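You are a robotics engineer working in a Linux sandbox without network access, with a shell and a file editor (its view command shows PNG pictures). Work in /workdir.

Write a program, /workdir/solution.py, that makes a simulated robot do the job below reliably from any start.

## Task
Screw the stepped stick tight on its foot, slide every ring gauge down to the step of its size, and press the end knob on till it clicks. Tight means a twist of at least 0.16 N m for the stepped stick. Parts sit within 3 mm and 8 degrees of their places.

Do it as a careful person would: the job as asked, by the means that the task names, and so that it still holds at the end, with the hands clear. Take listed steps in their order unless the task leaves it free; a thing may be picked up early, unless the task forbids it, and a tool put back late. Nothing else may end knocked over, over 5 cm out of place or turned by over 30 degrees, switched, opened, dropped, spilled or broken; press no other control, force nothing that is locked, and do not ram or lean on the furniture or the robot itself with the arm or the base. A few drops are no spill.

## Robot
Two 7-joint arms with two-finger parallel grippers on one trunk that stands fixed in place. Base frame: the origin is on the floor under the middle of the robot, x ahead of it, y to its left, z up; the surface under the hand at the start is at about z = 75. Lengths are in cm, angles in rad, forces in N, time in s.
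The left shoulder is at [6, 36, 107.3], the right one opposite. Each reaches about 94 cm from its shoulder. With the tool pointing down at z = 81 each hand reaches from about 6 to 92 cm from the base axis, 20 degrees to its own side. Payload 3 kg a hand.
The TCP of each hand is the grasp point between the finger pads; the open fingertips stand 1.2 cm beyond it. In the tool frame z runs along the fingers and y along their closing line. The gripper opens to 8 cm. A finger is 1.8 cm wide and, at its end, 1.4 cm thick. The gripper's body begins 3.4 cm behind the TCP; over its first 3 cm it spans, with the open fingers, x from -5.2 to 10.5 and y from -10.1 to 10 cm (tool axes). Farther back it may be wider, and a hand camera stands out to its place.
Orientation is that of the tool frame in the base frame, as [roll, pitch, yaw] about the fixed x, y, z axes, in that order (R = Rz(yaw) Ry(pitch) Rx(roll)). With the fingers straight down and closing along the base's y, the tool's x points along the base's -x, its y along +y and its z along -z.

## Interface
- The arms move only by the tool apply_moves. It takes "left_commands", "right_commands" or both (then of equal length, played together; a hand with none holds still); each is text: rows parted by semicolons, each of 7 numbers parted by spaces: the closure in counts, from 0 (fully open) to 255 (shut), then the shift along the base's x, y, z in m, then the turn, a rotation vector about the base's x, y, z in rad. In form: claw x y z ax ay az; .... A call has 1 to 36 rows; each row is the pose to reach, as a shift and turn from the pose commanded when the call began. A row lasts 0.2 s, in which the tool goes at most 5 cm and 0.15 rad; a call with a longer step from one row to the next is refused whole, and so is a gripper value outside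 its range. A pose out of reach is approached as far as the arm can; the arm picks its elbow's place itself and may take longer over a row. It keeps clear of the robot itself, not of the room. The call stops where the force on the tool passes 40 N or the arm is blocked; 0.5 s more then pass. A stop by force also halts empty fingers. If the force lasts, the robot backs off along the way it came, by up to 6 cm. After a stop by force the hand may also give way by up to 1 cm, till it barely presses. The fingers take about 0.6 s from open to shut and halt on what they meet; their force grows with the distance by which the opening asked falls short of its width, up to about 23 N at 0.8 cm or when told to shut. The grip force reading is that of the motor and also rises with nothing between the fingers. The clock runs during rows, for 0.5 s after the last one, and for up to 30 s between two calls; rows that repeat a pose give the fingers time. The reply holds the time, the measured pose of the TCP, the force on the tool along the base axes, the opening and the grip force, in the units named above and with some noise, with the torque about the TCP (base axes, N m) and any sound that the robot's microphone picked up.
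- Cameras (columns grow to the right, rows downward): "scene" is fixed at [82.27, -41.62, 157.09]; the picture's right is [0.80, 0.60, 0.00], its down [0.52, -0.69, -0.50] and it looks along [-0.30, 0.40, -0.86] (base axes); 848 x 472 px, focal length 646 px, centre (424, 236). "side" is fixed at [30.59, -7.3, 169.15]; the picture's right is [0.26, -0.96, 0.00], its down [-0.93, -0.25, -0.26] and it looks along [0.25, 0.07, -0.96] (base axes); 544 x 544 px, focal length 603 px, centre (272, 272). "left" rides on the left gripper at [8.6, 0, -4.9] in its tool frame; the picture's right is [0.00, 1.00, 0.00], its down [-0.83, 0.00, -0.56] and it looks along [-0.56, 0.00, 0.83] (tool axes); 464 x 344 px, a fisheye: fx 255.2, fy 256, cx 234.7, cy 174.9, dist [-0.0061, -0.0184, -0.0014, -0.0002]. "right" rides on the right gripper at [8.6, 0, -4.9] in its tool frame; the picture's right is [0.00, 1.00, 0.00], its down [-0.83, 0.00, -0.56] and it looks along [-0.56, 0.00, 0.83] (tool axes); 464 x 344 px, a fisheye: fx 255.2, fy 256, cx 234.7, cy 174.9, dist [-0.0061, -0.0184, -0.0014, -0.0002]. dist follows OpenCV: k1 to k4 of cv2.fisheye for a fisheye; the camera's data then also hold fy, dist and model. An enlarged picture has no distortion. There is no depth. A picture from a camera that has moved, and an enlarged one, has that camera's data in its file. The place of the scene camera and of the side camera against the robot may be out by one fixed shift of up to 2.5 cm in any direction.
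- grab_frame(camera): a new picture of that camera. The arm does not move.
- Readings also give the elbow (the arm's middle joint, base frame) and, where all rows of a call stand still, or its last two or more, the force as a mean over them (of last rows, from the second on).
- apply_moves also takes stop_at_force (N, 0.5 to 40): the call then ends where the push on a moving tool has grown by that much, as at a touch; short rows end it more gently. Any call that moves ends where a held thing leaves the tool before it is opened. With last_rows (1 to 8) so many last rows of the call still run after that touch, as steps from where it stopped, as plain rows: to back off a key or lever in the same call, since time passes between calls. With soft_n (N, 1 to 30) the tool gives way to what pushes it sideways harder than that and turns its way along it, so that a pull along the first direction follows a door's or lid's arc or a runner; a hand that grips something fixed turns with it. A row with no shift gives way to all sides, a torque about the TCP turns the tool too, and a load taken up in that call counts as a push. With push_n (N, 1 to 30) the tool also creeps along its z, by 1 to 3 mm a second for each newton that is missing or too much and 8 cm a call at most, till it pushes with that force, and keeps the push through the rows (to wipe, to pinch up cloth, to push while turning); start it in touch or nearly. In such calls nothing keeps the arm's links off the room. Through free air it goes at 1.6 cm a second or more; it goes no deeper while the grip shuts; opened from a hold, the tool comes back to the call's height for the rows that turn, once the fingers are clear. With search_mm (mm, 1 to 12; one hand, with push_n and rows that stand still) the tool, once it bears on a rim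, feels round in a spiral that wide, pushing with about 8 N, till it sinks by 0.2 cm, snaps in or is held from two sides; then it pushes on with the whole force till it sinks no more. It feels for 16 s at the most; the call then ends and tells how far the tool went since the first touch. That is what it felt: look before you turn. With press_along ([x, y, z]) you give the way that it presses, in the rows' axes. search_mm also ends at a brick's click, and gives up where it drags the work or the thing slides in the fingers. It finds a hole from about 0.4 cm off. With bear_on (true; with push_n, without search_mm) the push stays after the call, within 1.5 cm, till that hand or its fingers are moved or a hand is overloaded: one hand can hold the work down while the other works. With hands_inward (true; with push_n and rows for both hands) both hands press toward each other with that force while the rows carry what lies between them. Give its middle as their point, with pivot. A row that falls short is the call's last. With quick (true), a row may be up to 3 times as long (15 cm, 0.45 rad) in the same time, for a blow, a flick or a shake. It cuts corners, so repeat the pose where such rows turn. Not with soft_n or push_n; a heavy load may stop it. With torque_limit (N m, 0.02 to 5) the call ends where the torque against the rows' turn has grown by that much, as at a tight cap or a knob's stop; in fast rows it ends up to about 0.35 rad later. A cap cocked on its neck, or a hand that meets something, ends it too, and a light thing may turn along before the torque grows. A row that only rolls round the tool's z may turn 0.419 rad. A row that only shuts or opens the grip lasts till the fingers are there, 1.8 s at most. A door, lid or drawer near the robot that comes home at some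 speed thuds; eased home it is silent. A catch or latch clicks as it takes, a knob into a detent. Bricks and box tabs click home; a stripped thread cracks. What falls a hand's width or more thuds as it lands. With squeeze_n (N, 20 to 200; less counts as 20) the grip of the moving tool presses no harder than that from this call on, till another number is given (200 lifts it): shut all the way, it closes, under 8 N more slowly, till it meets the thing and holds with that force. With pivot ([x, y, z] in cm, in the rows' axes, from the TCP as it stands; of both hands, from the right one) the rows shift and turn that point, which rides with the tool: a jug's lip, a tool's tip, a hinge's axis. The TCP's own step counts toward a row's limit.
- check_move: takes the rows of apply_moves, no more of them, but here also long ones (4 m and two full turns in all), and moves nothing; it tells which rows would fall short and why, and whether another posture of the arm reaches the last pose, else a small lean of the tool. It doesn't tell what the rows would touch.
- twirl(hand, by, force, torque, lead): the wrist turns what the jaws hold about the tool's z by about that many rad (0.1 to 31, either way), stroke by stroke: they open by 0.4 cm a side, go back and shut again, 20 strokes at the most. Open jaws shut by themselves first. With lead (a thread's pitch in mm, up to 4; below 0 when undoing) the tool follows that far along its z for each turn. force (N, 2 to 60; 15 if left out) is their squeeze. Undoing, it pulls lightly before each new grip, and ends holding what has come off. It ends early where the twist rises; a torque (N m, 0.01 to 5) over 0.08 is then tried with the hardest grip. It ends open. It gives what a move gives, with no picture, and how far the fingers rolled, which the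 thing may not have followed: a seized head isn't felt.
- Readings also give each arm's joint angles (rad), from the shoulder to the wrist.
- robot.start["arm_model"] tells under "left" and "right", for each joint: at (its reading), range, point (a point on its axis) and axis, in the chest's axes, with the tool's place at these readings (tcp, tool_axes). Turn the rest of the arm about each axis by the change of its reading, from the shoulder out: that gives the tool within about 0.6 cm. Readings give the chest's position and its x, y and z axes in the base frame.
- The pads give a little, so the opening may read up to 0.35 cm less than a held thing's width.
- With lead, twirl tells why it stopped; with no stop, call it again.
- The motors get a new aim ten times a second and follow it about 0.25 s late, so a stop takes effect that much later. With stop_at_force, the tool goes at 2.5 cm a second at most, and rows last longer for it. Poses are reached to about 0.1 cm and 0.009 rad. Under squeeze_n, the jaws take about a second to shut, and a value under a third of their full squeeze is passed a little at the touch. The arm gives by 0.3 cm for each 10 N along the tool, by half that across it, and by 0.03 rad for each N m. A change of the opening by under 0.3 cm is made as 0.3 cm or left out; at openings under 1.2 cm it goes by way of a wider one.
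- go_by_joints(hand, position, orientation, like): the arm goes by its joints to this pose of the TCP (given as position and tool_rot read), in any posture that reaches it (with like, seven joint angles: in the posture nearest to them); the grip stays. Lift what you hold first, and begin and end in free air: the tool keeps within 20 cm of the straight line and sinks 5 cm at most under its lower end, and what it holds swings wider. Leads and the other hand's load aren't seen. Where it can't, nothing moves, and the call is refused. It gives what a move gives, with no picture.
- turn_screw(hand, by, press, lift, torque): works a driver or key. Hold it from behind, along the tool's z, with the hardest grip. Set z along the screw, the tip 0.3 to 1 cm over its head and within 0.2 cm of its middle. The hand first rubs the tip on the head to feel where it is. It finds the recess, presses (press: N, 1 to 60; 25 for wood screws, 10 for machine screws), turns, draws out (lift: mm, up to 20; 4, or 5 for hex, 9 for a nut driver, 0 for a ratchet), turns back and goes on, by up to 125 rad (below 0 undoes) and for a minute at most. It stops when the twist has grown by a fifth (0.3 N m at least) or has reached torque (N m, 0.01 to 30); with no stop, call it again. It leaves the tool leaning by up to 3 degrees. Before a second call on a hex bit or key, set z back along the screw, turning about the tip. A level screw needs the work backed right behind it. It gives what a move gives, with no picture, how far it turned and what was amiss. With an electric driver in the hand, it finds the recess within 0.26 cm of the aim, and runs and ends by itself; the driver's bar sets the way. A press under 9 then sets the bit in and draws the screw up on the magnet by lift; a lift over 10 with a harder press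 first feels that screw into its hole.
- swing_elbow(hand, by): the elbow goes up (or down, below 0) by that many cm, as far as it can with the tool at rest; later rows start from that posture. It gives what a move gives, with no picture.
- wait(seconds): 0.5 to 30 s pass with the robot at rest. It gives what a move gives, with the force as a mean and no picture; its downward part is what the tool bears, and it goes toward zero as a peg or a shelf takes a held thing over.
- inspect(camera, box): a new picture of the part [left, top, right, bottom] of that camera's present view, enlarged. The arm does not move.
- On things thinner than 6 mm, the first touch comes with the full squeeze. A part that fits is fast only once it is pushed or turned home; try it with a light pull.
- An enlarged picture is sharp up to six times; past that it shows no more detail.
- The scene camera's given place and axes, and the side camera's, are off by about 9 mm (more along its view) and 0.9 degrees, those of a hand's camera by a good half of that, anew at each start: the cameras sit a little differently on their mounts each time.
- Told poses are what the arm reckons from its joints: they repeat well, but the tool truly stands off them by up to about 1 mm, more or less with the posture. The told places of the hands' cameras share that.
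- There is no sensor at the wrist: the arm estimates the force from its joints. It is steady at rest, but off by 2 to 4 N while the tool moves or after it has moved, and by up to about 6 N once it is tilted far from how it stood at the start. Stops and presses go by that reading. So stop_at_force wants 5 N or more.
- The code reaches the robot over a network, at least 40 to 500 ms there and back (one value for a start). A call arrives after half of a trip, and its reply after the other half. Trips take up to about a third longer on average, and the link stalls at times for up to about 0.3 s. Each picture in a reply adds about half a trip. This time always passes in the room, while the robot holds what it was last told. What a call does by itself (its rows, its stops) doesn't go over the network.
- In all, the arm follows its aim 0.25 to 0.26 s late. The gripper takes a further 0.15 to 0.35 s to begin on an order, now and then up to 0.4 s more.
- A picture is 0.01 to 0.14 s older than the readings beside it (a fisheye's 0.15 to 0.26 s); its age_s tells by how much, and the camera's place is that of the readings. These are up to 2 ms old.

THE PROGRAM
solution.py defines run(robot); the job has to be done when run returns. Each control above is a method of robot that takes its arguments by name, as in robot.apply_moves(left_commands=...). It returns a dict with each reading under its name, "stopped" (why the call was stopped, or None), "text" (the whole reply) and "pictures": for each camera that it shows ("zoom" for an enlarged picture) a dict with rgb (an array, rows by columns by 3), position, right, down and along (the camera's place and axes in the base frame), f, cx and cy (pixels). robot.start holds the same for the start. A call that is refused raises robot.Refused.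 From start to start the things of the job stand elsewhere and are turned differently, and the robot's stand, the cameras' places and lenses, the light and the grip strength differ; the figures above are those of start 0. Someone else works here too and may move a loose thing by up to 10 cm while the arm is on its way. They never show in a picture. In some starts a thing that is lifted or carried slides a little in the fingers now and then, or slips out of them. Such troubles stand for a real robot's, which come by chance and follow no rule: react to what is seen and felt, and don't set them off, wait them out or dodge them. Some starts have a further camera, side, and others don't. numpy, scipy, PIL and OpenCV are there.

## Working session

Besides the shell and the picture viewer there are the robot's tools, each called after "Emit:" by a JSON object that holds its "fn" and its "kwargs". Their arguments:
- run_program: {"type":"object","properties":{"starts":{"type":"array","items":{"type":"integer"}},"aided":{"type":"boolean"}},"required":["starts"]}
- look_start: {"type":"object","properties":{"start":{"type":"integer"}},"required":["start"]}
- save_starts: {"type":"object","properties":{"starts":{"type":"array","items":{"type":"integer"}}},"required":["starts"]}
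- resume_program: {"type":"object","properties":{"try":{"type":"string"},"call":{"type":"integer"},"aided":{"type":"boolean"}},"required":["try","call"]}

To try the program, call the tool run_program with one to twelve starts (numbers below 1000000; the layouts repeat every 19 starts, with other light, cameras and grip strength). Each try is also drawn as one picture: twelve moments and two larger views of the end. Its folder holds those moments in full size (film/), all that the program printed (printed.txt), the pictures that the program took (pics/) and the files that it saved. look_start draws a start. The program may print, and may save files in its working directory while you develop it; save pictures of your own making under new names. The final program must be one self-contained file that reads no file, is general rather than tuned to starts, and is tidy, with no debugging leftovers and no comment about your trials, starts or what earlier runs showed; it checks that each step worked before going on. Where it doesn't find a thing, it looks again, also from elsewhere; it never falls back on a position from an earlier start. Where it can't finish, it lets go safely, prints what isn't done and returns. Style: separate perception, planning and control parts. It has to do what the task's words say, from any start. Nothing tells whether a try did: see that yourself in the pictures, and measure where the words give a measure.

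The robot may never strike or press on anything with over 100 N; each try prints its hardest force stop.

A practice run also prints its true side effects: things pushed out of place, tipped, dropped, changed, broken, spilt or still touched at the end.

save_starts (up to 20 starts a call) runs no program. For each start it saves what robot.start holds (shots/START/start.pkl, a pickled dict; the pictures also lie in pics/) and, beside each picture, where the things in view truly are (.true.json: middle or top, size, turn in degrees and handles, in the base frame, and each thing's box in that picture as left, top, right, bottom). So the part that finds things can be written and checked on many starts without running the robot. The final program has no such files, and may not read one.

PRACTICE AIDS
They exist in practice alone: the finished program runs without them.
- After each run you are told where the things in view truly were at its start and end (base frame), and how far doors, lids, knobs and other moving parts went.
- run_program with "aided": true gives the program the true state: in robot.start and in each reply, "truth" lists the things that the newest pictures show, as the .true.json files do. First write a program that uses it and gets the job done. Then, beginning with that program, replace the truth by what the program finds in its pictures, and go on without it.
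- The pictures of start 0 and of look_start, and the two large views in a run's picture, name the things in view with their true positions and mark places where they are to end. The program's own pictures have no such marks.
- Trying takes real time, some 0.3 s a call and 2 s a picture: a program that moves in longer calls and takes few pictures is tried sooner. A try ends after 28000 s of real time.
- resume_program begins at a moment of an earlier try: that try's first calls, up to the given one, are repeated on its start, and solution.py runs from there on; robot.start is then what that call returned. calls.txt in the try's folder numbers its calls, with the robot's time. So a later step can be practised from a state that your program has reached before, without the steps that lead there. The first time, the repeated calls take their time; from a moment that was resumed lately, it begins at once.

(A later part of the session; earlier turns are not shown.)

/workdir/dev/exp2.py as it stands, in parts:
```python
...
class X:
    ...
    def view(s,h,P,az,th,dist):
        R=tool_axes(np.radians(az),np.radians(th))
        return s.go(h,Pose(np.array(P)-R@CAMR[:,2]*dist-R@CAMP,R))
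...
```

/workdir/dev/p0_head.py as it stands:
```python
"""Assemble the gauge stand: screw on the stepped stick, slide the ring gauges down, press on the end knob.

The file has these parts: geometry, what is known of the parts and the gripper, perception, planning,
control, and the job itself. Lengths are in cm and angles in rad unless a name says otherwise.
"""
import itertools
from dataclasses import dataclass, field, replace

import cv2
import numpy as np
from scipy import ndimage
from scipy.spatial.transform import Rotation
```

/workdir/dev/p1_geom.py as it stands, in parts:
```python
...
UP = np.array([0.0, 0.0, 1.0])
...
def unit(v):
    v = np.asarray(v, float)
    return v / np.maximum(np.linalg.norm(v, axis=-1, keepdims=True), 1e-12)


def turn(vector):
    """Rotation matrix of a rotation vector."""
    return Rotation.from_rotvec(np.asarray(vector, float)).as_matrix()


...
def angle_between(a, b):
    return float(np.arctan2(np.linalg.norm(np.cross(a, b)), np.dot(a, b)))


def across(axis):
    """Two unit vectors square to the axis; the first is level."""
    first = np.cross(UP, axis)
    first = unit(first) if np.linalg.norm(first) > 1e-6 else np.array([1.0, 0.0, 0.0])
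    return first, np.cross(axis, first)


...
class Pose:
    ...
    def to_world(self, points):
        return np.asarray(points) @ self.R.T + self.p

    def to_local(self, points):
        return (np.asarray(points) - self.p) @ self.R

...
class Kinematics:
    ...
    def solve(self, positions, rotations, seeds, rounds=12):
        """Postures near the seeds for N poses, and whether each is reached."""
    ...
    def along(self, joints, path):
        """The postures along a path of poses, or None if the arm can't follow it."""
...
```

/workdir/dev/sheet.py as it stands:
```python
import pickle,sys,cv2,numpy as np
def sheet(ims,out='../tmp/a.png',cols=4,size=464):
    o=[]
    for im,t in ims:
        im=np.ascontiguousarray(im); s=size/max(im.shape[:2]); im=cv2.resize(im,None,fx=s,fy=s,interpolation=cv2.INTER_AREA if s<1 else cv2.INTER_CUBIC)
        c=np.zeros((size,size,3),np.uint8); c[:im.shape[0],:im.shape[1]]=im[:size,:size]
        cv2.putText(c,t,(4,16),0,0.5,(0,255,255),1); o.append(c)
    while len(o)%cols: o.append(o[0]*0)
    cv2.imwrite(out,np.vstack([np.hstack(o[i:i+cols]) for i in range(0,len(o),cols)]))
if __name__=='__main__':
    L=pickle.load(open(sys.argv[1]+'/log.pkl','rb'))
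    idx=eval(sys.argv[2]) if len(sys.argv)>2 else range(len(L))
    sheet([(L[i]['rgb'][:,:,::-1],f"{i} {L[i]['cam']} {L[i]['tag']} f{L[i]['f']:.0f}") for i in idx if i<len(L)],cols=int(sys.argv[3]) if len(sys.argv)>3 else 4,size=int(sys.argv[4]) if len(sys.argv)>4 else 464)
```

View /workdir/tmp/a.png

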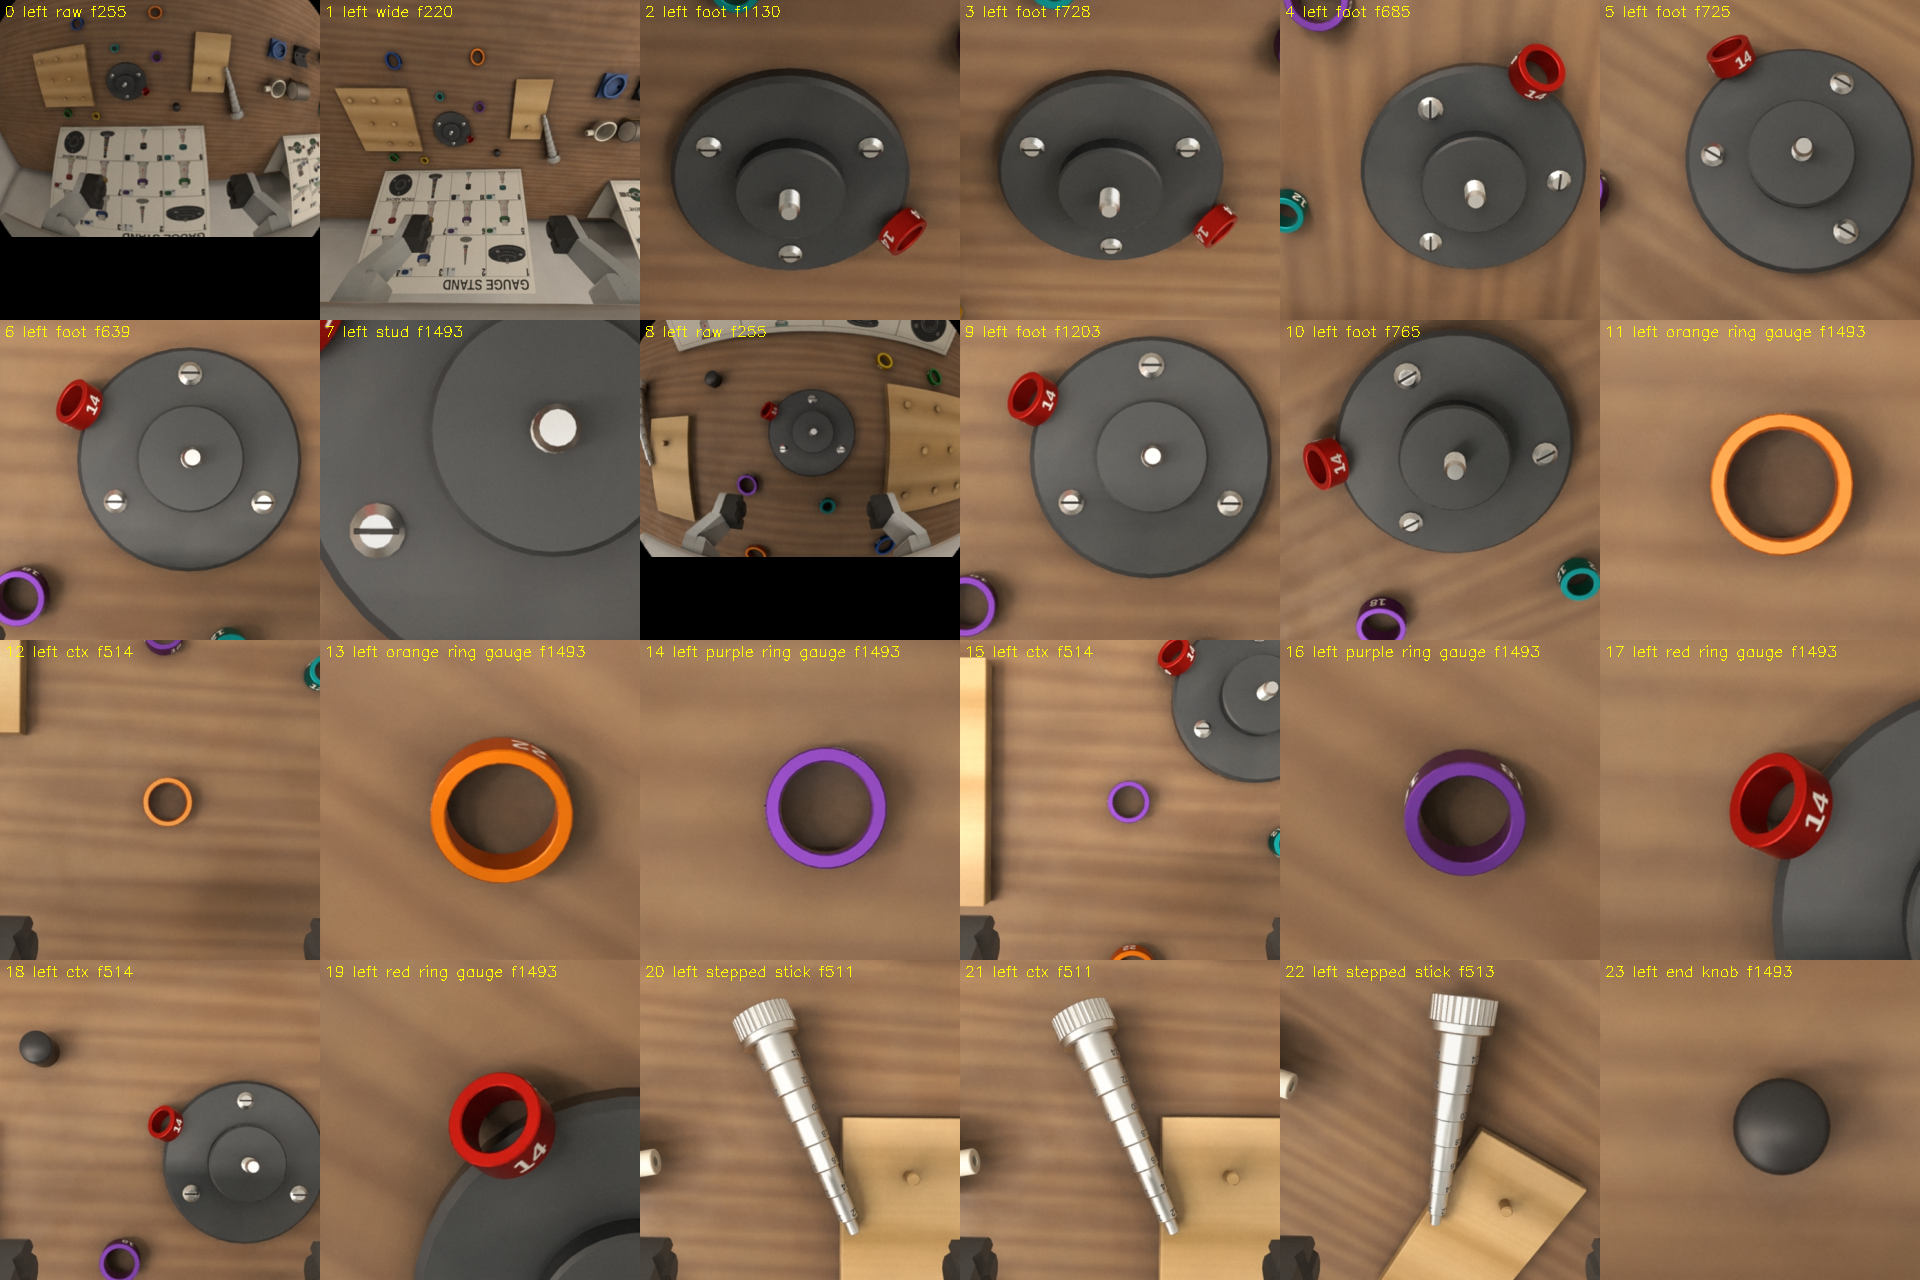

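```bash
cd /workdir/dev; cat > p3_view.py <<'EOF'

# ======================================================================================================
# Perception: pictures and outline fitting
# ======================================================================================================

class Mount:
    """How a camera truly sits against its told place, and the colour cast of its pictures."""

    def __init__(self):
        self.error = np.zeros(6)
        self.cast = np.zeros(2)
        self.table_brightness = 120.0

    def correct(self, told, extra=0.0):
        error = self.error + extra
        return Pose(told.to_world(error[:3]), told.R @ turn(error[3:]))


class View:
    """A picture with its camera; hand is the gripper that carried the camera, as (pose, opening)."""

    def __init__(self, picture, mount, hand=None):
        self.rgb = picture.get("rgb")
        self.mount, self.hand = mount, hand
        axes = np.array([picture["right"], picture["down"], picture["along"]], float).T
        self.told = Pose(np.array(picture["position"], float), Rotation.from_matrix(axes).as_matrix())
        self.focal = np.array([picture["f"], picture.get("fy", picture["f"])], float)
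        self.centre = np.array([picture["cx"], picture["cy"]], float) - 0.5
        self.fisheye = np.array(picture["dist"], float) if picture.get("model") == "fisheye" else None
        self.maps = {}

    @property
    def pose(self):
        return self.mount.correct(self.told)

    @property
    def size(self):
        return np.array(self.rgb.shape[1::-1])

    def bend(self, angle):
        return angle * (1 + sum(k * angle ** (2 * i + 2) for i, k in enumerate(self.fisheye)))

    def project(self, points, pose=None):
        local = (pose or self.pose).to_local(points)
        flat, depth = local[..., :2], local[..., 2:]
        if self.fisheye is None:
            image = np.where(depth > 0.5, flat / np.maximum(depth, 0.5), 50.0)
        else:
            radius = np.linalg.norm(flat, axis=-1, keepdims=True) + 1e-9
            angle = np.arctan2(radius, depth)
            image = np.where(angle < FISHEYE_RIM, flat / radius * self.bend(angle), 50.0)
        return image * self.focal + self.centre

    def rays(self, pixels):
        image = (np.asarray(pixels, float) - self.centre) / self.focal
        depth = np.ones(image.shape[:-1] + (1,))
        if self.fisheye is not None:
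            radius = np.linalg.norm(image, axis=-1, keepdims=True) + 1e-9
            angle = radius.copy()
            for _ in range(4):
                angle += radius - self.bend(angle)
            image, depth = image / radius * np.sin(angle), np.cos(angle)
        return unit(np.concatenate([image, depth], axis=-1)) @ self.pose.R.T

    def at_height(self, pixels, z):
        rays, eye = self.rays(pixels), self.pose.p
        return eye + rays * ((z - eye[2]) / np.minimum(rays[..., 2:], -1e-3))

    def inside(self, pixels, border=0):
        return np.all((pixels >= border) & (pixels <= self.size - 1 - border), axis=-1)

    def scale_at(self, point):
        """Pixels to the cm at a point."""
        return self.focal[0] / np.linalg.norm(point - self.pose.p)

    def cached(self, name, make):
        if name not in self.maps:
            self.maps[name] = make()
        return self.maps[name]

    @property
    def smooth(self):
        return self.cached("smooth", lambda: cv2.GaussianBlur(self.rgb.astype(np.float32), (0, 0), 0.8))


FISHEYE_RIM = 1.02


def sample(image, pixels):
    """The image's values at any array of pixel places."""
    pixels = np.asarray(pixels, np.float32)
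    flat = pixels.reshape(-1, 2)
    rows = -(-len(flat) // 1024)
    padded = np.resize(flat, (rows, 1024, 2))
    values = cv2.remap(image, padded, None, cv2.INTER_LINEAR, borderMode=cv2.BORDER_REPLICATE)
    return values.reshape((-1,) + image.shape[2:])[:len(flat)].reshape(pixels.shape[:-1] + image.shape[2:])


@dataclass(frozen=True)
class Part:
    """A turned part at a place: its shape, the origin of that shape and its axis."""
    shape: "Shape"
    origin: np.ndarray
    axis: np.ndarray

    def at(self, height):
        return self.origin + height * self.axis

    @property
    def tilt(self):
        return angle_between(self.axis, UP)

    def moved(self, change):
        """Shifted by the first three numbers and leaned by the last two."""
        first, second = across(self.axis)
        return Part(self.shape, self.origin + change[:3], unit(self.axis + change[3] * first + change[4] * second))

    def seen_from(self, pose):
        return Part(self.shape, pose.to_local(self.origin), self.axis @ pose.R)

    def carried_by(self, pose):
        return Part(self.shape, pose.to_world(self.origin), pose.R @ self.axis)

    def hit_by(self, eye, rays):
        """Which of the rays from the eye meet the part."""
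        start = eye - self.origin
        z0, dz = start @ self.axis, rays @ self.axis
        dz = np.where(np.abs(dz) < 1e-6, 1e-6, dz)[..., None]
        side0, dside = start - z0 * self.axis, rays - dz * self.axis
        a, b, c = np.sum(dside ** 2, axis=-1)[..., None], (dside @ side0)[..., None], side0 @ side0
        low, high, r_low, r_high = self.shape.slabs.T
        t_low, t_high = (low - z0) / dz, (high - z0) / dz
        slope = (r_high - r_low) / (high - low)
        r0, dr = r_low + slope * (z0 - low), slope * dz
        A, B, C = a - dr ** 2, b - r0 * dr, c - r0 ** 2
        nearest = np.clip(-B / np.where(np.abs(A) < 1e-9, 1e-9, A), np.minimum(t_low, t_high),
                          np.maximum(t_low, t_high))
        hit = np.any([((A * t + 2 * B) * t + C < 0) & (t > 0) for t in (t_low, t_high, nearest)], axis=(0, -1))
        if self.shape.bore:
            ends = np.concatenate([t_low[..., :1], t_high[..., -1:]], axis=-1)
            hit &= np.any((a * ends + 2 * b) * ends + c > self.shape.bore ** 2, axis=-1)
        return hit

    def outline(self, eye, spacing=0.12):
        """Points of the part's outline as seen from the eye, and the outward direction at each."""
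        start = eye - self.origin
        height = start @ self.axis
        distance = np.linalg.norm(start - height * self.axis)
        toward = unit(start - height * self.axis) if distance > 1e-6 else across(self.axis)[0]
        beside = np.cross(self.axis, toward)
        points, tangents = [], []
        for z, radius in self.shape.rims:
            angle = np.linspace(0, 2 * np.pi, int(np.clip(6.3 * radius / spacing, 16, 120)), endpoint=False)[:, None]
            points.append(self.at(z) + radius * (np.cos(angle) * toward + np.sin(angle) * beside))
            tangents.append(np.cos(angle) * beside - np.sin(angle) * toward)
        for low, high, r_low, r_high in self.shape.slabs:
            slope = (r_high - r_low) / (high - low)
            cosine = (r_low + slope * (height - low)) / max(distance, 1e-6)
            count = int((high - low) * distance / np.linalg.norm(start) / spacing)
            if abs(cosine) < 1 and count:
                z = low + (high - low) * (np.arange(count)[:, None] + 0.5) / count
                for sign in (1, -1):
                    out = cosine * toward + sign * np.sqrt(1 - cosine ** 2) * beside
                    points.append(self.origin + z * self.axis + (r_low + slope * (z - low)) * out)
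                    tangents.append(np.tile(self.axis + slope * out, (count, 1)))
        points, tangents = np.vstack(points), np.vstack(tangents)
        normals = unit(np.cross(points - eye, tangents))
        ahead = self.hit_by(eye, unit(points + 0.004 * normals - eye))
        behind = self.hit_by(eye, unit(points - 0.004 * normals - eye))
        normals[ahead] *= -1
        return points[ahead != behind], normals[ahead != behind]


@dataclass
class Edges:
    """Outline points of a part (in its own frame) with the picture's edges found for them."""
    view: View
    local: np.ndarray
    pixels: np.ndarray
    normals: np.ndarray
    scale: float
    sought: int

    def misses(self, frame, camera):
        """How far each point lies from its edge, in cm at the part."""
        shown = self.view.project(frame.to_world(self.local), camera)
        return np.sum((shown - self.pixels) * self.normals, axis=1) / self.scale


def frame_of(part):
    return Pose(part.origin, np.array([*across(part.axis), part.axis]).T)


def find_edges(view, part, reach, likeness=None, hidden=None):
    """Seek the picture's edge within reach of each point of the part's outline.

    likeness gives for a view a map of how much each pixel looks like the part;
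    hidden tells for a view and points of the outline which can't be seen."""
    camera, scale = view.pose, view.scale_at(part.origin)
    points, outward = part.outline(camera.p)
    pixels = view.project(points, camera)
    normals = unit(view.project(points + 0.02 * outward, camera) - pixels)
    keep = view.inside(pixels, 4)
    if hidden is not None:
        keep &= ~hidden(view, points)
    points, pixels, normals = points[keep], pixels[keep], normals[keep]
    if len(points) < 8:
        return None
    span = int(np.ceil(max(2.0, reach * scale)))
    offsets = np.arange(-span - 3, span + 4)
    lines = pixels[:, None] + offsets[:, None] * normals[:, None]
    colour = sample(view.smooth, lines)
    contrast = np.linalg.norm(colour[:, 4:-2] - colour[:, 2:-4], axis=-1)
    score = contrast / (contrast + 25) * np.exp(-0.5 * (offsets[3:-3] / span) ** 2)
    if likeness is not None:
        like = sample(likeness(view), lines)
        score = score * np.clip(like[:, :-6] + like[:, 1:-5] - like[:, 5:-1] - like[:, 6:], 0, None) / 2
    best, rows = score.argmax(axis=1), np.arange(len(points))
    found = score[rows, best] > 0.08
    padded = np.pad(contrast, ((0, 0), (2, 2)))
    best = best + 1 + np.argmax([padded[rows, best + k] for k in (1, 2, 3)], axis=0)
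    before, peak, after = (padded[rows, best + k] for k in (-1, 0, 1))
    fine = np.clip((after - before) / (2 * np.maximum(2 * peak - before - after, 1e-6)), -1, 1)
    pixels = pixels + (best - 2 - span + fine)[:, None] * normals
    return Edges(view, frame_of(part).to_local(points[found]), pixels[found], normals[found], scale, len(points))


def fit_part(part, views, reaches, freedom=(1, 1, 1, 0.5, 0.5), likeness=None, hidden=None, mount=None):
    """Move the part till its outline lies on the edges in all views.

    freedom is how far each of its three shifts and two leans may be off (0: not at all). With a mount, the
    camera's error is fitted along. Gives the part, and the share of its outline that lies on an edge."""
    first = part
    spread = np.concatenate([freedom, [0.6] * 3 + [0.012] * 3 if mount else np.zeros(6)])
    free = np.flatnonzero(spread)
    share = 0.0
    for reach in reaches:
        edges = [e for e in (find_edges(v, part, reach, likeness, hidden) for v in views) if e is not None]
        if sum(len(e.pixels) for e in edges) < 10:
            return part, 0.0
        frame, sideways = frame_of(part), np.array(across(part.axis))
        so_far = np.concatenate([part.origin - first.origin, sideways @ (part.axis - first.axis),
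                                 mount.error if mount else np.zeros(6)])

        def misses(change):
            lean = turn(np.cross(part.axis, change[3:5] @ sideways))
            moved = Pose(frame.p + change[:3], lean @ frame.R)
            return np.concatenate([e.misses(moved, e.view.mount.correct(e.view.told, change[5:])) for e in edges])

        miss = misses(np.zeros(11))
        J = np.array([(misses(np.eye(11)[k] * 1e-4) - miss) / 1e-4 for k in free]).T
        grain = np.concatenate([np.full(len(e.pixels), max(0.012, 0.7 / e.scale)) for e in edges])
        step = np.zeros(len(free))
        for width in (1.0, 0.5, 0.3, 0.2, 0.2):
            noise = np.maximum(grain, reach * width)
            weight = 0.1 / (1 + ((miss + J @ step) / noise) ** 2) ** 2 / noise ** 2
            step = -np.linalg.solve(J.T @ (J * weight[:, None]) + np.diag(spread[free] ** -2.0),
                                    J.T @ (weight * miss) + so_far[free] / spread[free] ** 2)
        change = np.zeros(11)
        change[free] = step
        part = part.moved(change[:5])
        if mount:
            mount.error = mount.error + change[5:]
        share = np.sum(np.abs(miss + J @ step) < np.maximum(0.035, 2 * grain)) / sum(e.sought for e in edges)
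    return part, float(share)

EOF
cat > p2_parts.py <<'EOF'

# ======================================================================================================
# What is known of the parts and the gripper
# ======================================================================================================

class Shape:
    """A turned shape, given by its profile as (height, radius) from its lower end; bore is its hole's radius."""

    def __init__(self, name, profile, bore=0.0):
        self.name, self.bore = name, bore
        self.profile = np.array(profile, float)
        self.slabs = np.array([(a[0], b[0], a[1], b[1]) for a, b in zip(profile, profile[1:]) if b[0] > a[0]])
        self.bottom, self.top = self.profile[[0, -1], 0]
        self.radius = self.profile[:, 1].max()
        self.rims = [rim for rim in profile if rim[1] > 0] + [(self.bottom, bore), (self.top, bore)] * bool(bore)

    def radius_at(self, height):
        return np.interp(height, *self.profile.T)

EOF
cat p0_head.py p1_geom.py p2_parts.py p3_view.py > lib.py
cat > dbg.py <<'EOF'
from lib import *
import pickle
from sheet import sheet
np.set_printoptions(precision=3,suppress=True,linewidth=170)
def overlay(v,parts,k=1,col=(0,255,0),im=None):
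    if im is None: im=cv2.resize(v.rgb[:,:,::-1],None,fx=k,fy=k,interpolation=cv2.INTER_CUBIC).copy()
    for part in parts:
        P,N=part.outline(v.pose.p)
        for u in v.project(P):
            u=(u+0.5)*k-0.5
            if np.abs(u).max()<5000: cv2.circle(im,tuple(int(round(a*16)) for a in u),10,col,-1,cv2.LINE_AA,4)
    return im
EOF
cat > t_foot.py <<'EOF'
from dbg import *
L=pickle.load(open('../runs/008_start0/log.pkl','rb'))
def foot(R=4.5,h=0.8,c=0.2,Rb=2.1,hb=1.6,hs=2.6): 
    return Shape('foot',[(0,R),(h-c,R),(h,R-c),(h,Rb),(hb,Rb),(hb,0.3),(hs,0.3)])
for h in ('left','right'):
    m=Mount(); V=[View(p,m) for p in L if p['cam']==h and p['tag']=='foot']
    f=Part(foot(),np.array([65.5,-2.5,75]),UP)
    f,s=fit_part(f,V,[1.5,1,1,0.5,0.5,0.3,0.15,0.1,0.05],(2,2,1,0,0),mount=m)
    print(h,f.origin,s,m.error)
    for v in V:
        g,s=fit_part(f,[v],[0.1,0.05,0.05],(2,2,1,0,0)); print('   ',g.origin-f.origin,s)
    if h=='left':
        ims=[]
        for v in V[1:5]:
            im=overlay(v,[f,Part(Shape('b',[(0.8,2.1),(1.6,2.1)]),f.origin,UP),Part(Shape('b',[(1.6,.3),(2.6,.3)]),f.origin,UP)],2); ims.append((im,''))
        sheet(ims,cols=2,size=800)
EOF
python3 t_foot.py
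```

```text
left [65.51  -3.489 75.109] 0.7167235494880546 [-0.336 -0.029  0.58   0.005 -0.003  0.002]
    [ 0.182 -0.005 -0.12 ] 0.7301587301587301
    [-0.029 -0.042  0.003] 0.935251798561151
    [-0.001  0.011  0.012] 0.9444444444444444
    [-0.058 -0.059  0.091] 0.95
    [-0.    -0.003 -0.004] 0.9666666666666667
    [0.065 0.058 0.259] 0.8
    [ 0.016 -0.018  0.051] 0.8064516129032258
right [65.443 -3.304 75.468] 0.6871444823663254 [-0.35  -0.035  0.877 -0.005 -0.011  0.004]
    [-0.054 -0.091  0.089] 0.6746031746031746
    [ 0.047 -0.024 -0.058] 0.6928571428571428
    [ 0.015  0.062 -0.101] 0.8174603174603174
    [-0.023 -0.03   0.009] 0.7894736842105263
    [-0.015  0.016  0.034] 0.7
    [ 0.008 -0.021 -0.002] 0.9655172413793104
    [0.136 0.105 0.22 ] 0.8198198198198198
```

View /workdir/tmp/a.png

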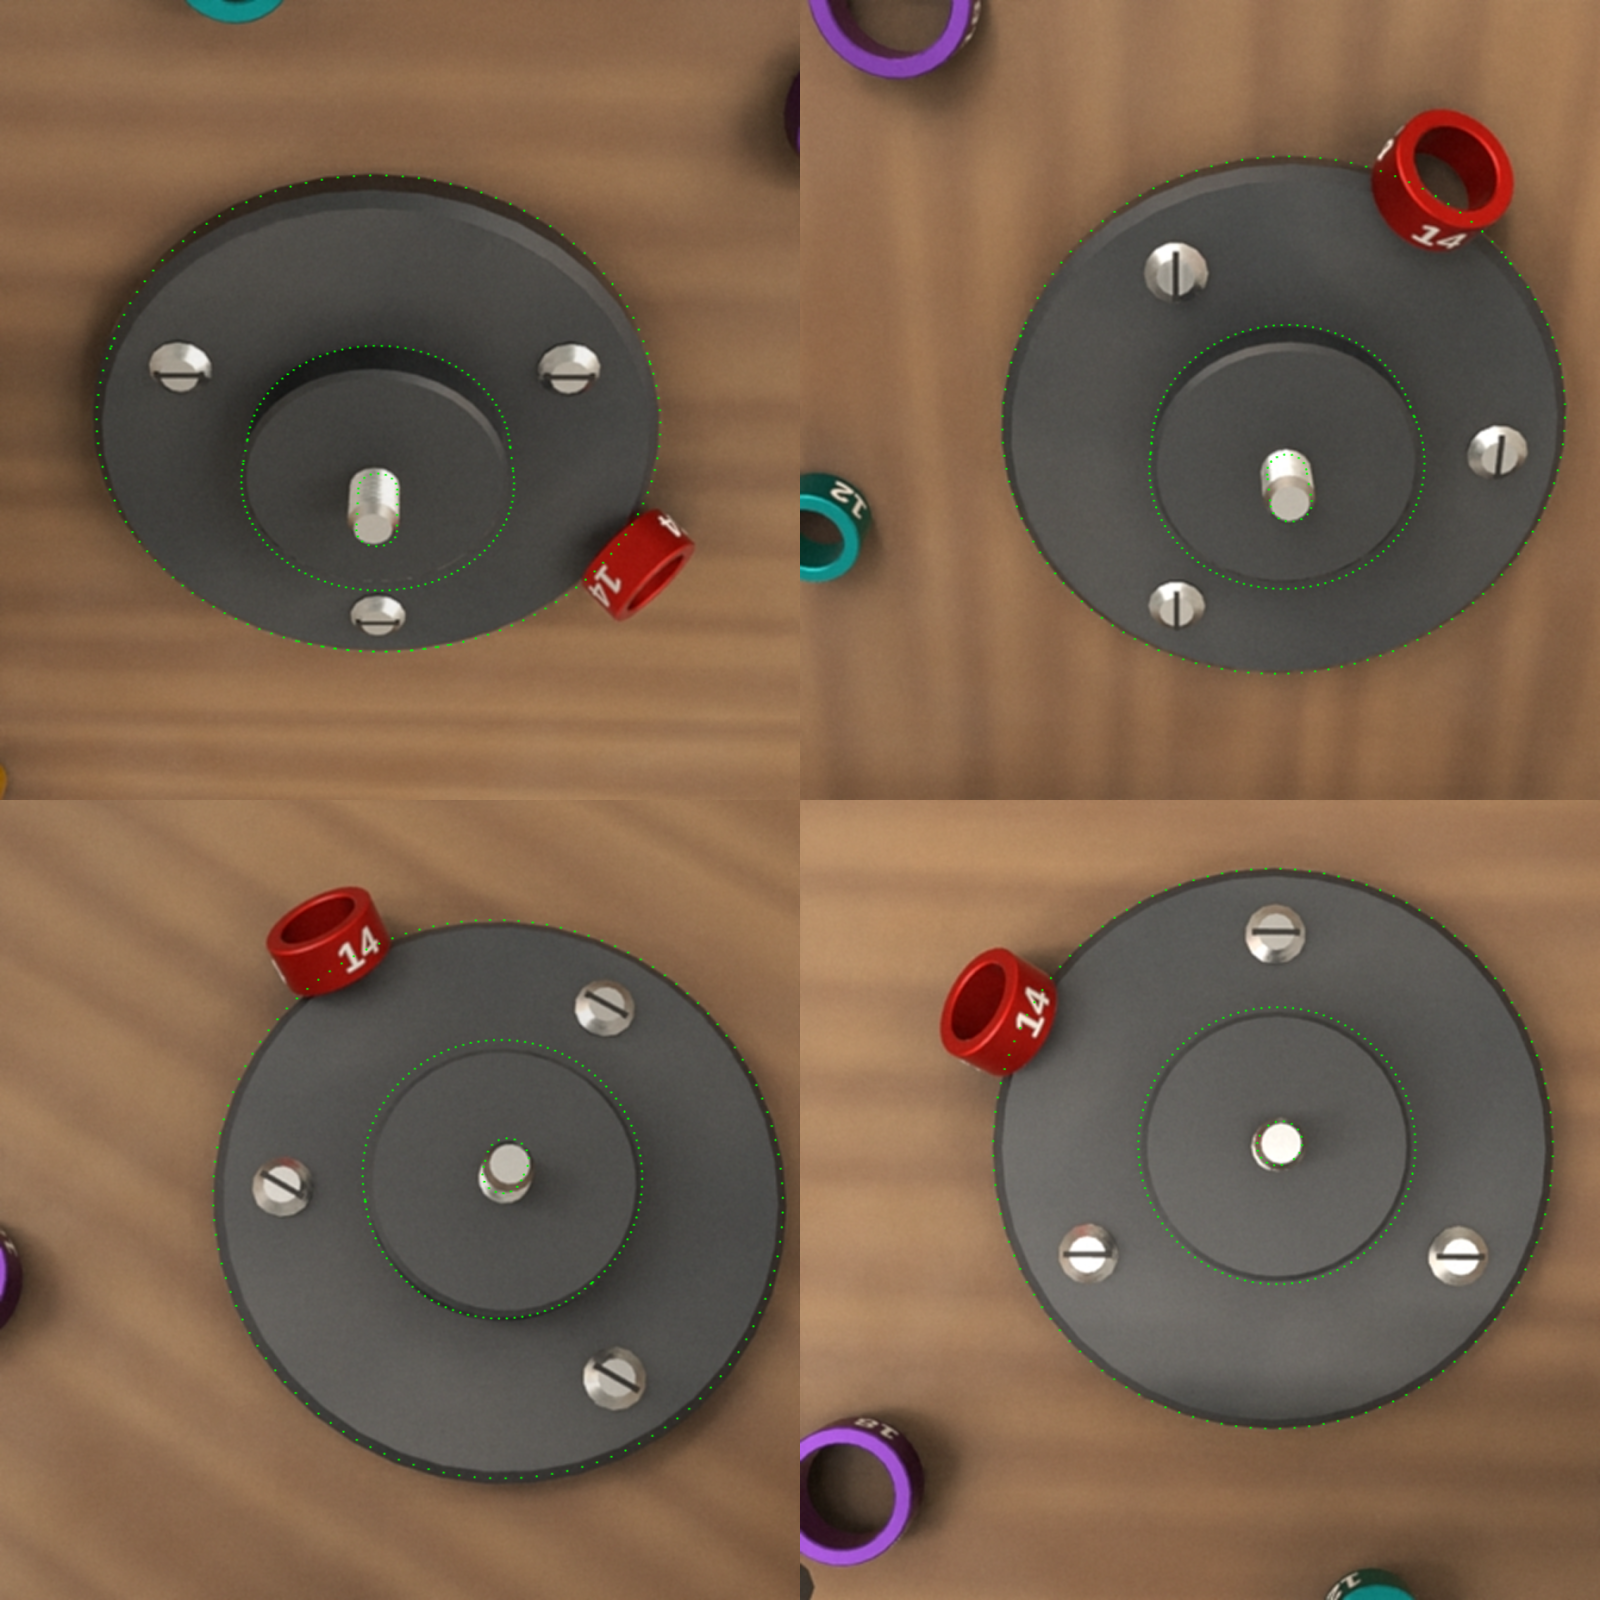

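```bash
cd /workdir/dev; cat > t_foot2.py <<'EOF'
from dbg import *
from scipy.optimize import least_squares
L=pickle.load(open('../runs/008_start0/log.pkl','rb'))
for p in L:
    if p['tag'] in('foot','stud'):
        h=p['cam']; R=Rotation.from_euler('xyz',p['st'][h+'_tool_rot']).as_matrix()
        print(h,p['tag'],R.T@(p['position']-p['st'][h+'_position']),p['age_s'],p['st'][h+'_joint angles'])
# point features: stud top + screws
def blobs(v,f):
    out=[]
    g=v.smooth.min(2)
    for P in [f+[0,0,2.6]]:
        pass
FOOT=Shape('foot',[(0,4.5),(.6,4.5),(.8,4.35),(.8,2),(1.4,2),(1.4,0.3),(2.6,0.3)])
for h in ('left','right'):
    m=Mount(); V=[View(p,m) for p in L if p['cam']==h and p['tag']=='foot']
    f=Part(FOOT,np.array([65.5,-3.5,75]),UP)
    obs=[]
    for v in V:
        g,s=fit_part(f,[v],[1,1,0.5,0.5,0.3,0.15,0.1,0.05,0.05],(2,2,2,0,0)); obs.append(v.told.to_local(g.origin+[0,0,.6])); print(g.origin,s,obs[-1])
    obs=np.array(obs)
    def res(x,fs):
        r=[]
        for v,o in zip(V,obs):
            c=Pose(v.told.to_world(x[3:6]),v.told.R@turn(x[6:9])); r.append(c.to_local(x[:3])*[1,1,1+x[9]*fs]-o)
        return np.concatenate(r+[x[9:]*1e-3])
    for fs in (0,1):
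        s=least_squares(res,[65.5,-3.5,75.6]+[0]*7,args=(fs,)); print(h,s.x); print(s.fun[:-1].reshape(-1,3).T)
EOF
python3 t_foot2.py
```

```text
left foot [ 8.58  -0.022 -4.92 ] 0.228 [0.517, 0.379, 0.154, 1.861, -0.072, 0.908, 0.703]
left foot [ 8.54  -0.052 -4.87 ] 0.226 [0.499, 0.628, 0.122, 1.684, -0.098, 0.834, 0.663]
left foot [ 8.547  0.069 -4.909] 0.232 [0.375, 0.787, 0.314, 1.436, -0.414, 1.093, -0.735]
left foot [ 8.591  0.057 -4.871] 0.214 [0.668, 0.651, 0.157, 1.772, -1.199, 0.93, -0.965]
left foot [ 8.656  0.041 -4.88 ] 0.241 [0.44, 0.581, 0.18, 1.937, -1.332, 0.412, -1.372]
left stud [ 8.656  0.041 -4.88 ] 0.235 [0.44, 0.581, 0.18, 1.937, -1.332, 0.412, -1.372]
left foot [ 8.636  0.053 -4.843] 0.227 [0.332, 0.312, 0.325, 2.011, -0.972, 0.529, -1.738]
left foot [ 8.667  0.045 -4.897] 0.216 [0.093, 0.731, 0.576, 1.663, -0.574, 0.737, -2.745]
right foot [ 8.59   0.086 -4.92 ] 0.22 [0.223, 0.311, 0.384, 1.986, -0.15, 0.873, 0.686]
right foot [ 8.57   0.047 -4.893] 0.241 [0.251, 0.572, 0.312, 1.815, -0.236, 0.792, 0.691]
right foot [ 8.504  0.009 -4.935] 0.247 [0.133, 0.735, 0.508, 1.599, -0.56, 1.049, -0.71]
right foot [ 8.594 -0.074 -4.903] 0.239 [0.419, 0.588, 0.354, 1.918, -1.358, 0.944, -0.895]
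right foot [ 8.605 -0.061 -4.843] 0.249 [0.199, 0.539, 0.342, 2.039, -1.524, 0.415, -1.304]
right stud [ 8.605 -0.061 -4.843] 0.243 [0.199, 0.539, 0.342, 2.039, -1.524, 0.415, -1.304]
right foot [ 8.606 -0.051 -4.851] 0.238 [0.08, 0.246, 0.487, 2.126, -1.035, 0.469, -1.745]
right foot [ 8.675 -0.091 -4.904] 0.238 [-0.129, 0.712, 0.723, 1.787, -0.684, 0.71, -2.735]
[65.611 -3.085 75.46 ] 0.7045454545454546 [-0.337  0.972 30.54 ]
[65.26  -3.134 75.655] 0.9318181818181818 [-0.44   0.757 20.179]
[65.907 -3.347 75.718] 0.951048951048951 [ 1.402  0.759 18.953]
[65.601 -3.929 75.369] 0.7 [ 1.564 -0.269 20.078]
[65.414 -3.824 75.438] 0.7333333333333333 [ 1.024 -0.83  17.95 ]
[65.415 -3.829 75.95 ] 0.6833333333333333 [ 1.273 -0.722 31.416]
[65.147 -3.773 75.251] 0.782258064516129 [ 0.618 -1.039 20.693]
left [65.569 -3.285 76.051 -0.424  0.181  0.113  0.006  0.002 -0.194  0.   ]
[[ 0.016  0.094 -0.061 -0.075  0.054 -0.005 -0.023]
 [-0.076  0.036  0.045 -0.08  -0.034  0.095  0.014]
 [-0.135  0.224  0.105 -0.135 -0.121  0.395 -0.334]]
left [65.675 -3.069 76.068 -0.368  0.238 -0.355  0.005  0.    -0.405 -0.02 ]
[[ 0.03   0.11  -0.076 -0.068  0.062 -0.022 -0.037]
 [-0.083  0.034  0.089 -0.082 -0.056  0.097  0.001]
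 [-0.234  0.323  0.084 -0.054 -0.035  0.204 -0.288]]
[64.847 -2.732 76.157] 0.7 [-0.182  0.716 29.575]
[64.57  -2.781 76.424] 0.9090909090909091 [-0.078  0.623 19.141]
[64.933 -3.648 76.131] 0.8225806451612904 [-0.413 -0.753 17.958]
[64.876 -3.662 76.755] 0.9612403100775194 [ 0.701 -1.007 18.819]
[65.443 -3.877 76.632] 0.9416666666666667 [ 1.328 -0.99  16.675]
[65.472 -3.93  76.959] 0.8157894736842105 [ 1.233 -0.783 30.449]
[66.242 -3.478 76.482] 0.6909090909090909 [ 1.686 -0.456 19.581]
right [65.601 -2.959 76.012 -0.314  0.227  1.231  0.001 -0.008 -0.362  0.   ]
[[ 0.083  0.054  0.064 -0.06  -0.025 -0.042 -0.073]
 [-0.031  0.083 -0.087 -0.101 -0.007  0.     0.143]
 [-0.19   0.186 -0.288  0.142 -0.019  0.311 -0.142]]
right [65.611 -2.962 75.992 -0.32   0.206  1.015  0.    -0.008 -0.362 -0.011]
[[ 0.079  0.051  0.056 -0.063 -0.021 -0.039 -0.062]
 [-0.031  0.09  -0.09  -0.098 -0.005 -0.007  0.141]
 [-0.269  0.215 -0.248  0.173  0.035  0.215 -0.122]]
```

```bash
cd /workdir/dev; cat > t_col.py <<'EOF'
from dbg import *
import glob,json
def chroma(rgb):
    l=np.log(rgb.astype(np.float32)+6); return np.stack([l[...,0]-l[...,1],l[...,2]-l[...,1]],-1)
for s in list(range(22))+[38,1003,5011]:
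    d=pickle.load(open(f'../shots/{s}/start.pkl','rb'))
    o=[]
    for c in('left','right'):
        v=View(d['pictures'][c],Mount())
        G=np.stack(np.meshgrid(np.arange(40,76,.5),np.arange(-40,40,.5),[75.]),-1).reshape(-1,3)
        u=v.project(G); u=u[v.inside(u,20)]
        col=sample(v.smooth,u); t=np.median(chroma(col),0)
        br=np.median(col,0)
        # board
        ch=chroma(col)-t; b=(ch[:,0]<-0.04)&(ch[:,1]<-0.04)&(col[:,1]>1.3*br[1])
        g=(ch[:,1]>0.2)&(np.abs(ch[:,0]+.3)<.15)&(col[:,1]<0.9*br[1])
        noise=np.median(np.abs(v.rgb[60:120,150:300].astype(float)-cv2.medianBlur(v.rgb,3)[60:120,150:300]).mean(2))
        o.append(f'{t} {br.round()} B{np.median(ch[b],0) if b.sum()>20 else None} {np.median(col[b,1])/br[1]:.2f} G{np.median(ch[g],0) if g.sum()>20 else None} n{noise:.1f}')
    print(s,' | '.join(o))
EOF
python3 t_col.py 2>/dev/null; python3 sheet.py ../runs/008_start0 "[24,25,27,28,32,33,36,37,38,39,40,41,42,43,44,45,46,47]" 6 300
```

```text
0 [ 0.274 -0.311] [94. 70. 50.] B[-0.055 -0.081] 1.80 G[-0.251  0.266] n0.3 | [ 0.279 -0.313] [92. 68. 49.] B[-0.043 -0.067] 1.69 G[-0.244  0.261] n0.3
1 [ 0.193 -0.267] [106.  85.  64.] B[-0.046 -0.098] 1.59 G[-0.253  0.268] n1.0 | [ 0.251 -0.301] [133. 101.  74.] B[-0.048 -0.092] 1.62 G[-0.251  0.262] n1.0
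2 [ 0.292 -0.335] [93. 68. 47.] B[-0.049 -0.076] 1.72 G[-0.257  0.277] n0.7 | [ 0.259 -0.341] [88. 67. 47.] B[-0.044 -0.049] 1.73 G[-0.242  0.266] n0.3
3 [ 0.251 -0.292] [93. 71. 52.] B[-0.047 -0.071] 1.67 G[-0.257  0.269] n0.3 | [ 0.248 -0.296] [94. 72. 52.] B[-0.047 -0.076] 1.64 G[-0.257  0.264] n0.3
4 [ 0.334 -0.364] [107.  75.  51.] B[-0.05  -0.102] 1.78 G[-0.251  0.261] n1.0 | [ 0.255 -0.313] [103.  78.  56.] B[-0.048 -0.089] 1.82 G[-0.251  0.264] n1.0
5 [ 0.294 -0.309] [114.  83.  59.] B[-0.054 -0.083] 1.79 G[-0.248  0.258] n0.7 | [ 0.24  -0.282] [107.  82.  62.] B[-0.045 -0.063] 1.67 G[-0.244  0.263] n0.7
6 [ 0.22 -0.27] [98. 77. 58.] B[-0.048 -0.099] 1.78 G[-0.26   0.268] n0.7 | [ 0.244 -0.264] [101.  78.  59.] B[-0.049 -0.09 ] 1.84 G[-0.255  0.26 ] n0.3
7 [ 0.274 -0.27 ] [105.  78.  59.] B[-0.049 -0.097] 1.64 G[-0.255  0.261] n0.7 | [ 0.257 -0.26 ] [98. 74. 56.] B[-0.048 -0.09 ] 1.66 G[-0.255  0.269] n0.3
8 [ 0.255 -0.296] [106.  81.  59.] B[-0.046 -0.085] 1.61 G[-0.255  0.266] n0.7 | [ 0.262 -0.302] [97. 73. 53.] B[-0.047 -0.074] 1.66 G[-0.251  0.262] n0.7
9 [ 0.263 -0.269] [122.  92.  69.] B[-0.049 -0.102] 1.56 G[-0.261  0.269] n0.3 | [ 0.341 -0.328] [122.  85.  60.] B[-0.051 -0.098] 1.66 G[-0.252  0.265] n0.3
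10 [ 0.193 -0.273] [96. 78. 58.] B[-0.048 -0.087] 1.69 G[-0.26   0.266] n0.7 | [ 0.244 -0.243] [85. 65. 50.] B[-0.054 -0.073] 1.85 G[-0.254  0.263] n0.3
11 [ 0.222 -0.236] [148. 116.  90.] B[-0.051 -0.084] 1.60 G[-0.259  0.262] n0.3 | [ 0.267 -0.284] [125.  94.  72.] B[-0.05  -0.074] 1.60 G[-0.251  0.265] n0.3
12 [ 0.224 -0.285] [103.  81.  59.] B[-0.05  -0.103] 1.64 G[-0.26  0.26] n0.3 | [ 0.246 -0.307] [104.  80.  59.] B[-0.052 -0.07 ] 1.80 G[-0.246  0.26 ] n0.3
13 [ 0.169 -0.261] [116.  96.  73.] B[-0.049 -0.087] 1.64 G[-0.259  0.267] n0.3 | [ 0.241 -0.296] [85. 65. 48.] B[-0.046 -0.061] 1.72 G[-0.25   0.268] n0.3
14 [ 0.225 -0.249] [109.  85.  66.] B[-0.048 -0.104] 1.57 G[-0.265  0.273] n0.3 | [ 0.227 -0.228] [107.  83.  65.] B[-0.043 -0.111] 1.65 G[-0.252  0.251] n0.7
15 [ 0.186 -0.199] [88. 72. 58.] B[-0.045 -0.077] 1.72 G[-0.244  0.258] n1.0 | [ 0.203 -0.209] [100.  80.  64.] B[-0.043 -0.092] 1.68 G[-0.24   0.252] n1.0
16 [ 0.291 -0.329] [131.  96.  67.] B[-0.05  -0.102] 1.64 G[-0.257  0.265] n0.3 | [ 0.259 -0.334] [117.  89.  64.] B[-0.054 -0.072] 1.92 G[-0.249  0.271] n0.3
17 [ 0.254 -0.297] [126.  97.  71.] B[-0.046 -0.1  ] 1.57 G[-0.254  0.261] n0.3 | [ 0.284 -0.339] [120.  89.  62.] B[-0.048 -0.096] 1.59 G[-0.249  0.25 ] n0.7
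18 [ 0.245 -0.274] [98. 76. 56.] B[-0.05  -0.107] 1.77 G[-0.246  0.263] n0.7 | [ 0.234 -0.275] [103.  80.  59.] B[-0.047 -0.104] 1.75 G[-0.24   0.251] n0.7
19 [ 0.291 -0.298] [105.  77.  55.] B[-0.047 -0.098] 1.74 G[-0.253  0.266] n0.3 | [ 0.234 -0.274] [91. 71. 54.] B[-0.051 -0.081] 1.86 G[-0.253  0.263] n0.3
20 [ 0.185 -0.252] [125. 103.  79.] B[-0.044 -0.089] 1.63 G[-0.259  0.269] n0.3 | [ 0.227 -0.287] [132. 104.  79.] B[-0.047 -0.071] 1.65 G[-0.253  0.268] n0.3
21 [ 0.245 -0.312] [110.  84.  61.] B[-0.053 -0.075] 1.70 G[-0.251  0.255] n0.7 | [ 0.197 -0.305] [90. 72. 52.] B[-0.046 -0.072] 1.71 G[-0.26   0.274] n0.3
38 [ 0.219 -0.259] [104.  82.  62.] B[-0.047 -0.094] 1.66 G[-0.254  0.26 ] n0.7 | [ 0.253 -0.288] [110.  84.  62.] B[-0.043 -0.095] 1.60 G[-0.247  0.251] n0.7
1003 [ 0.299 -0.308] [107.  78.  56.] B[-0.05  -0.101] 1.62 G[-0.245  0.271] n1.0 | [ 0.205 -0.242] [119.  95.  74.] B[-0.045 -0.093] 1.64 G[-0.249  0.257] n0.7
5011 [ 0.193 -0.227] [100.  81.  63.] BNone 1.74 G[-0.258  0.262] n0.7 | [ 0.217 -0.217] [85. 67. 53.] BNone 1.69 G[-0.246  0.251] n1.0
```

View /workdir/tmp/a.png

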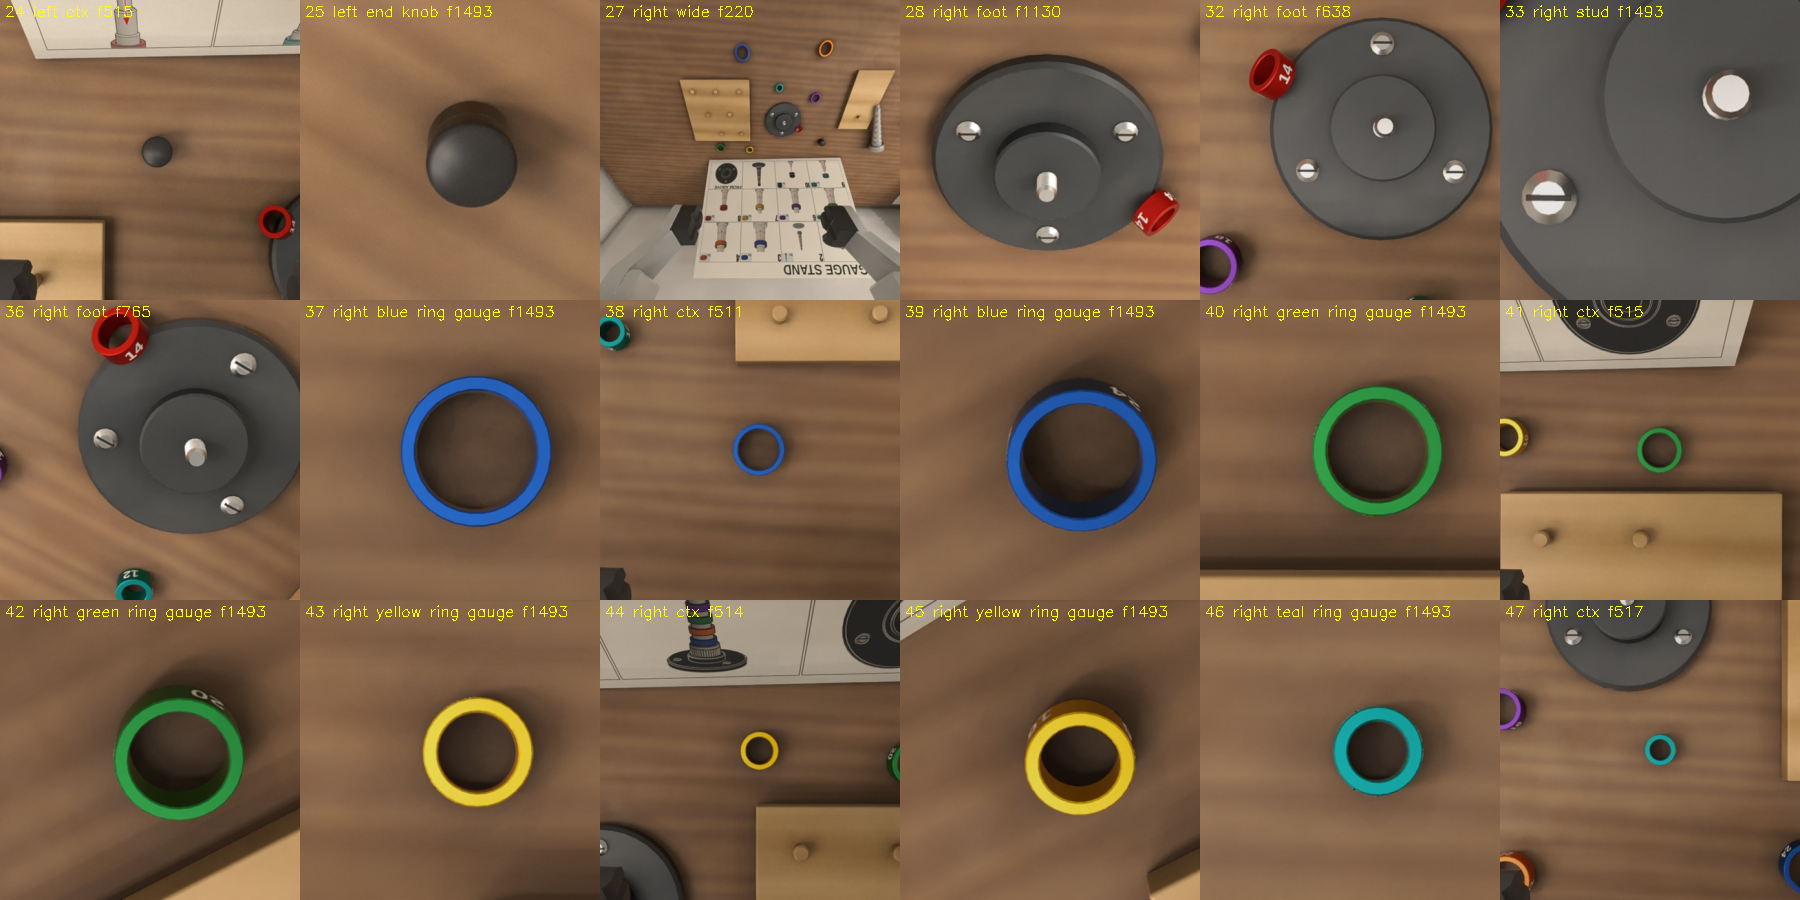

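```bash
cd /workdir/dev; cat > t_col2.py <<'EOF'
from dbg import *
L=pickle.load(open('../runs/008_start0/log.pkl','rb'))
def chroma(rgb):
    l=np.log(rgb.astype(np.float32)+6); return np.stack([l[...,0]-l[...,1],l[...,2]-l[...,1]],-1)
im=np.full((1000,1000,3),255,np.uint8)
for p in L:
    if p['tag']=='wide': continue
    v=View(p,Mount()); c=chroma(v.smooth).reshape(-1,2)[::3]; col=v.rgb.reshape(-1,3)[::3]
    u=np.clip((c*180+500).astype(int),0,999); im[999-u[:,1],u[:,0]]=col[:,::-1]
for k in np.arange(-2.5,2.6,.5):
    a=int(k*180+500); im[999-a,::4]=0; im[::4,a]=0
cv2.imwrite('../tmp/a.png',im)
EOF
python3 t_col2.py
```

```text
(no output)
```

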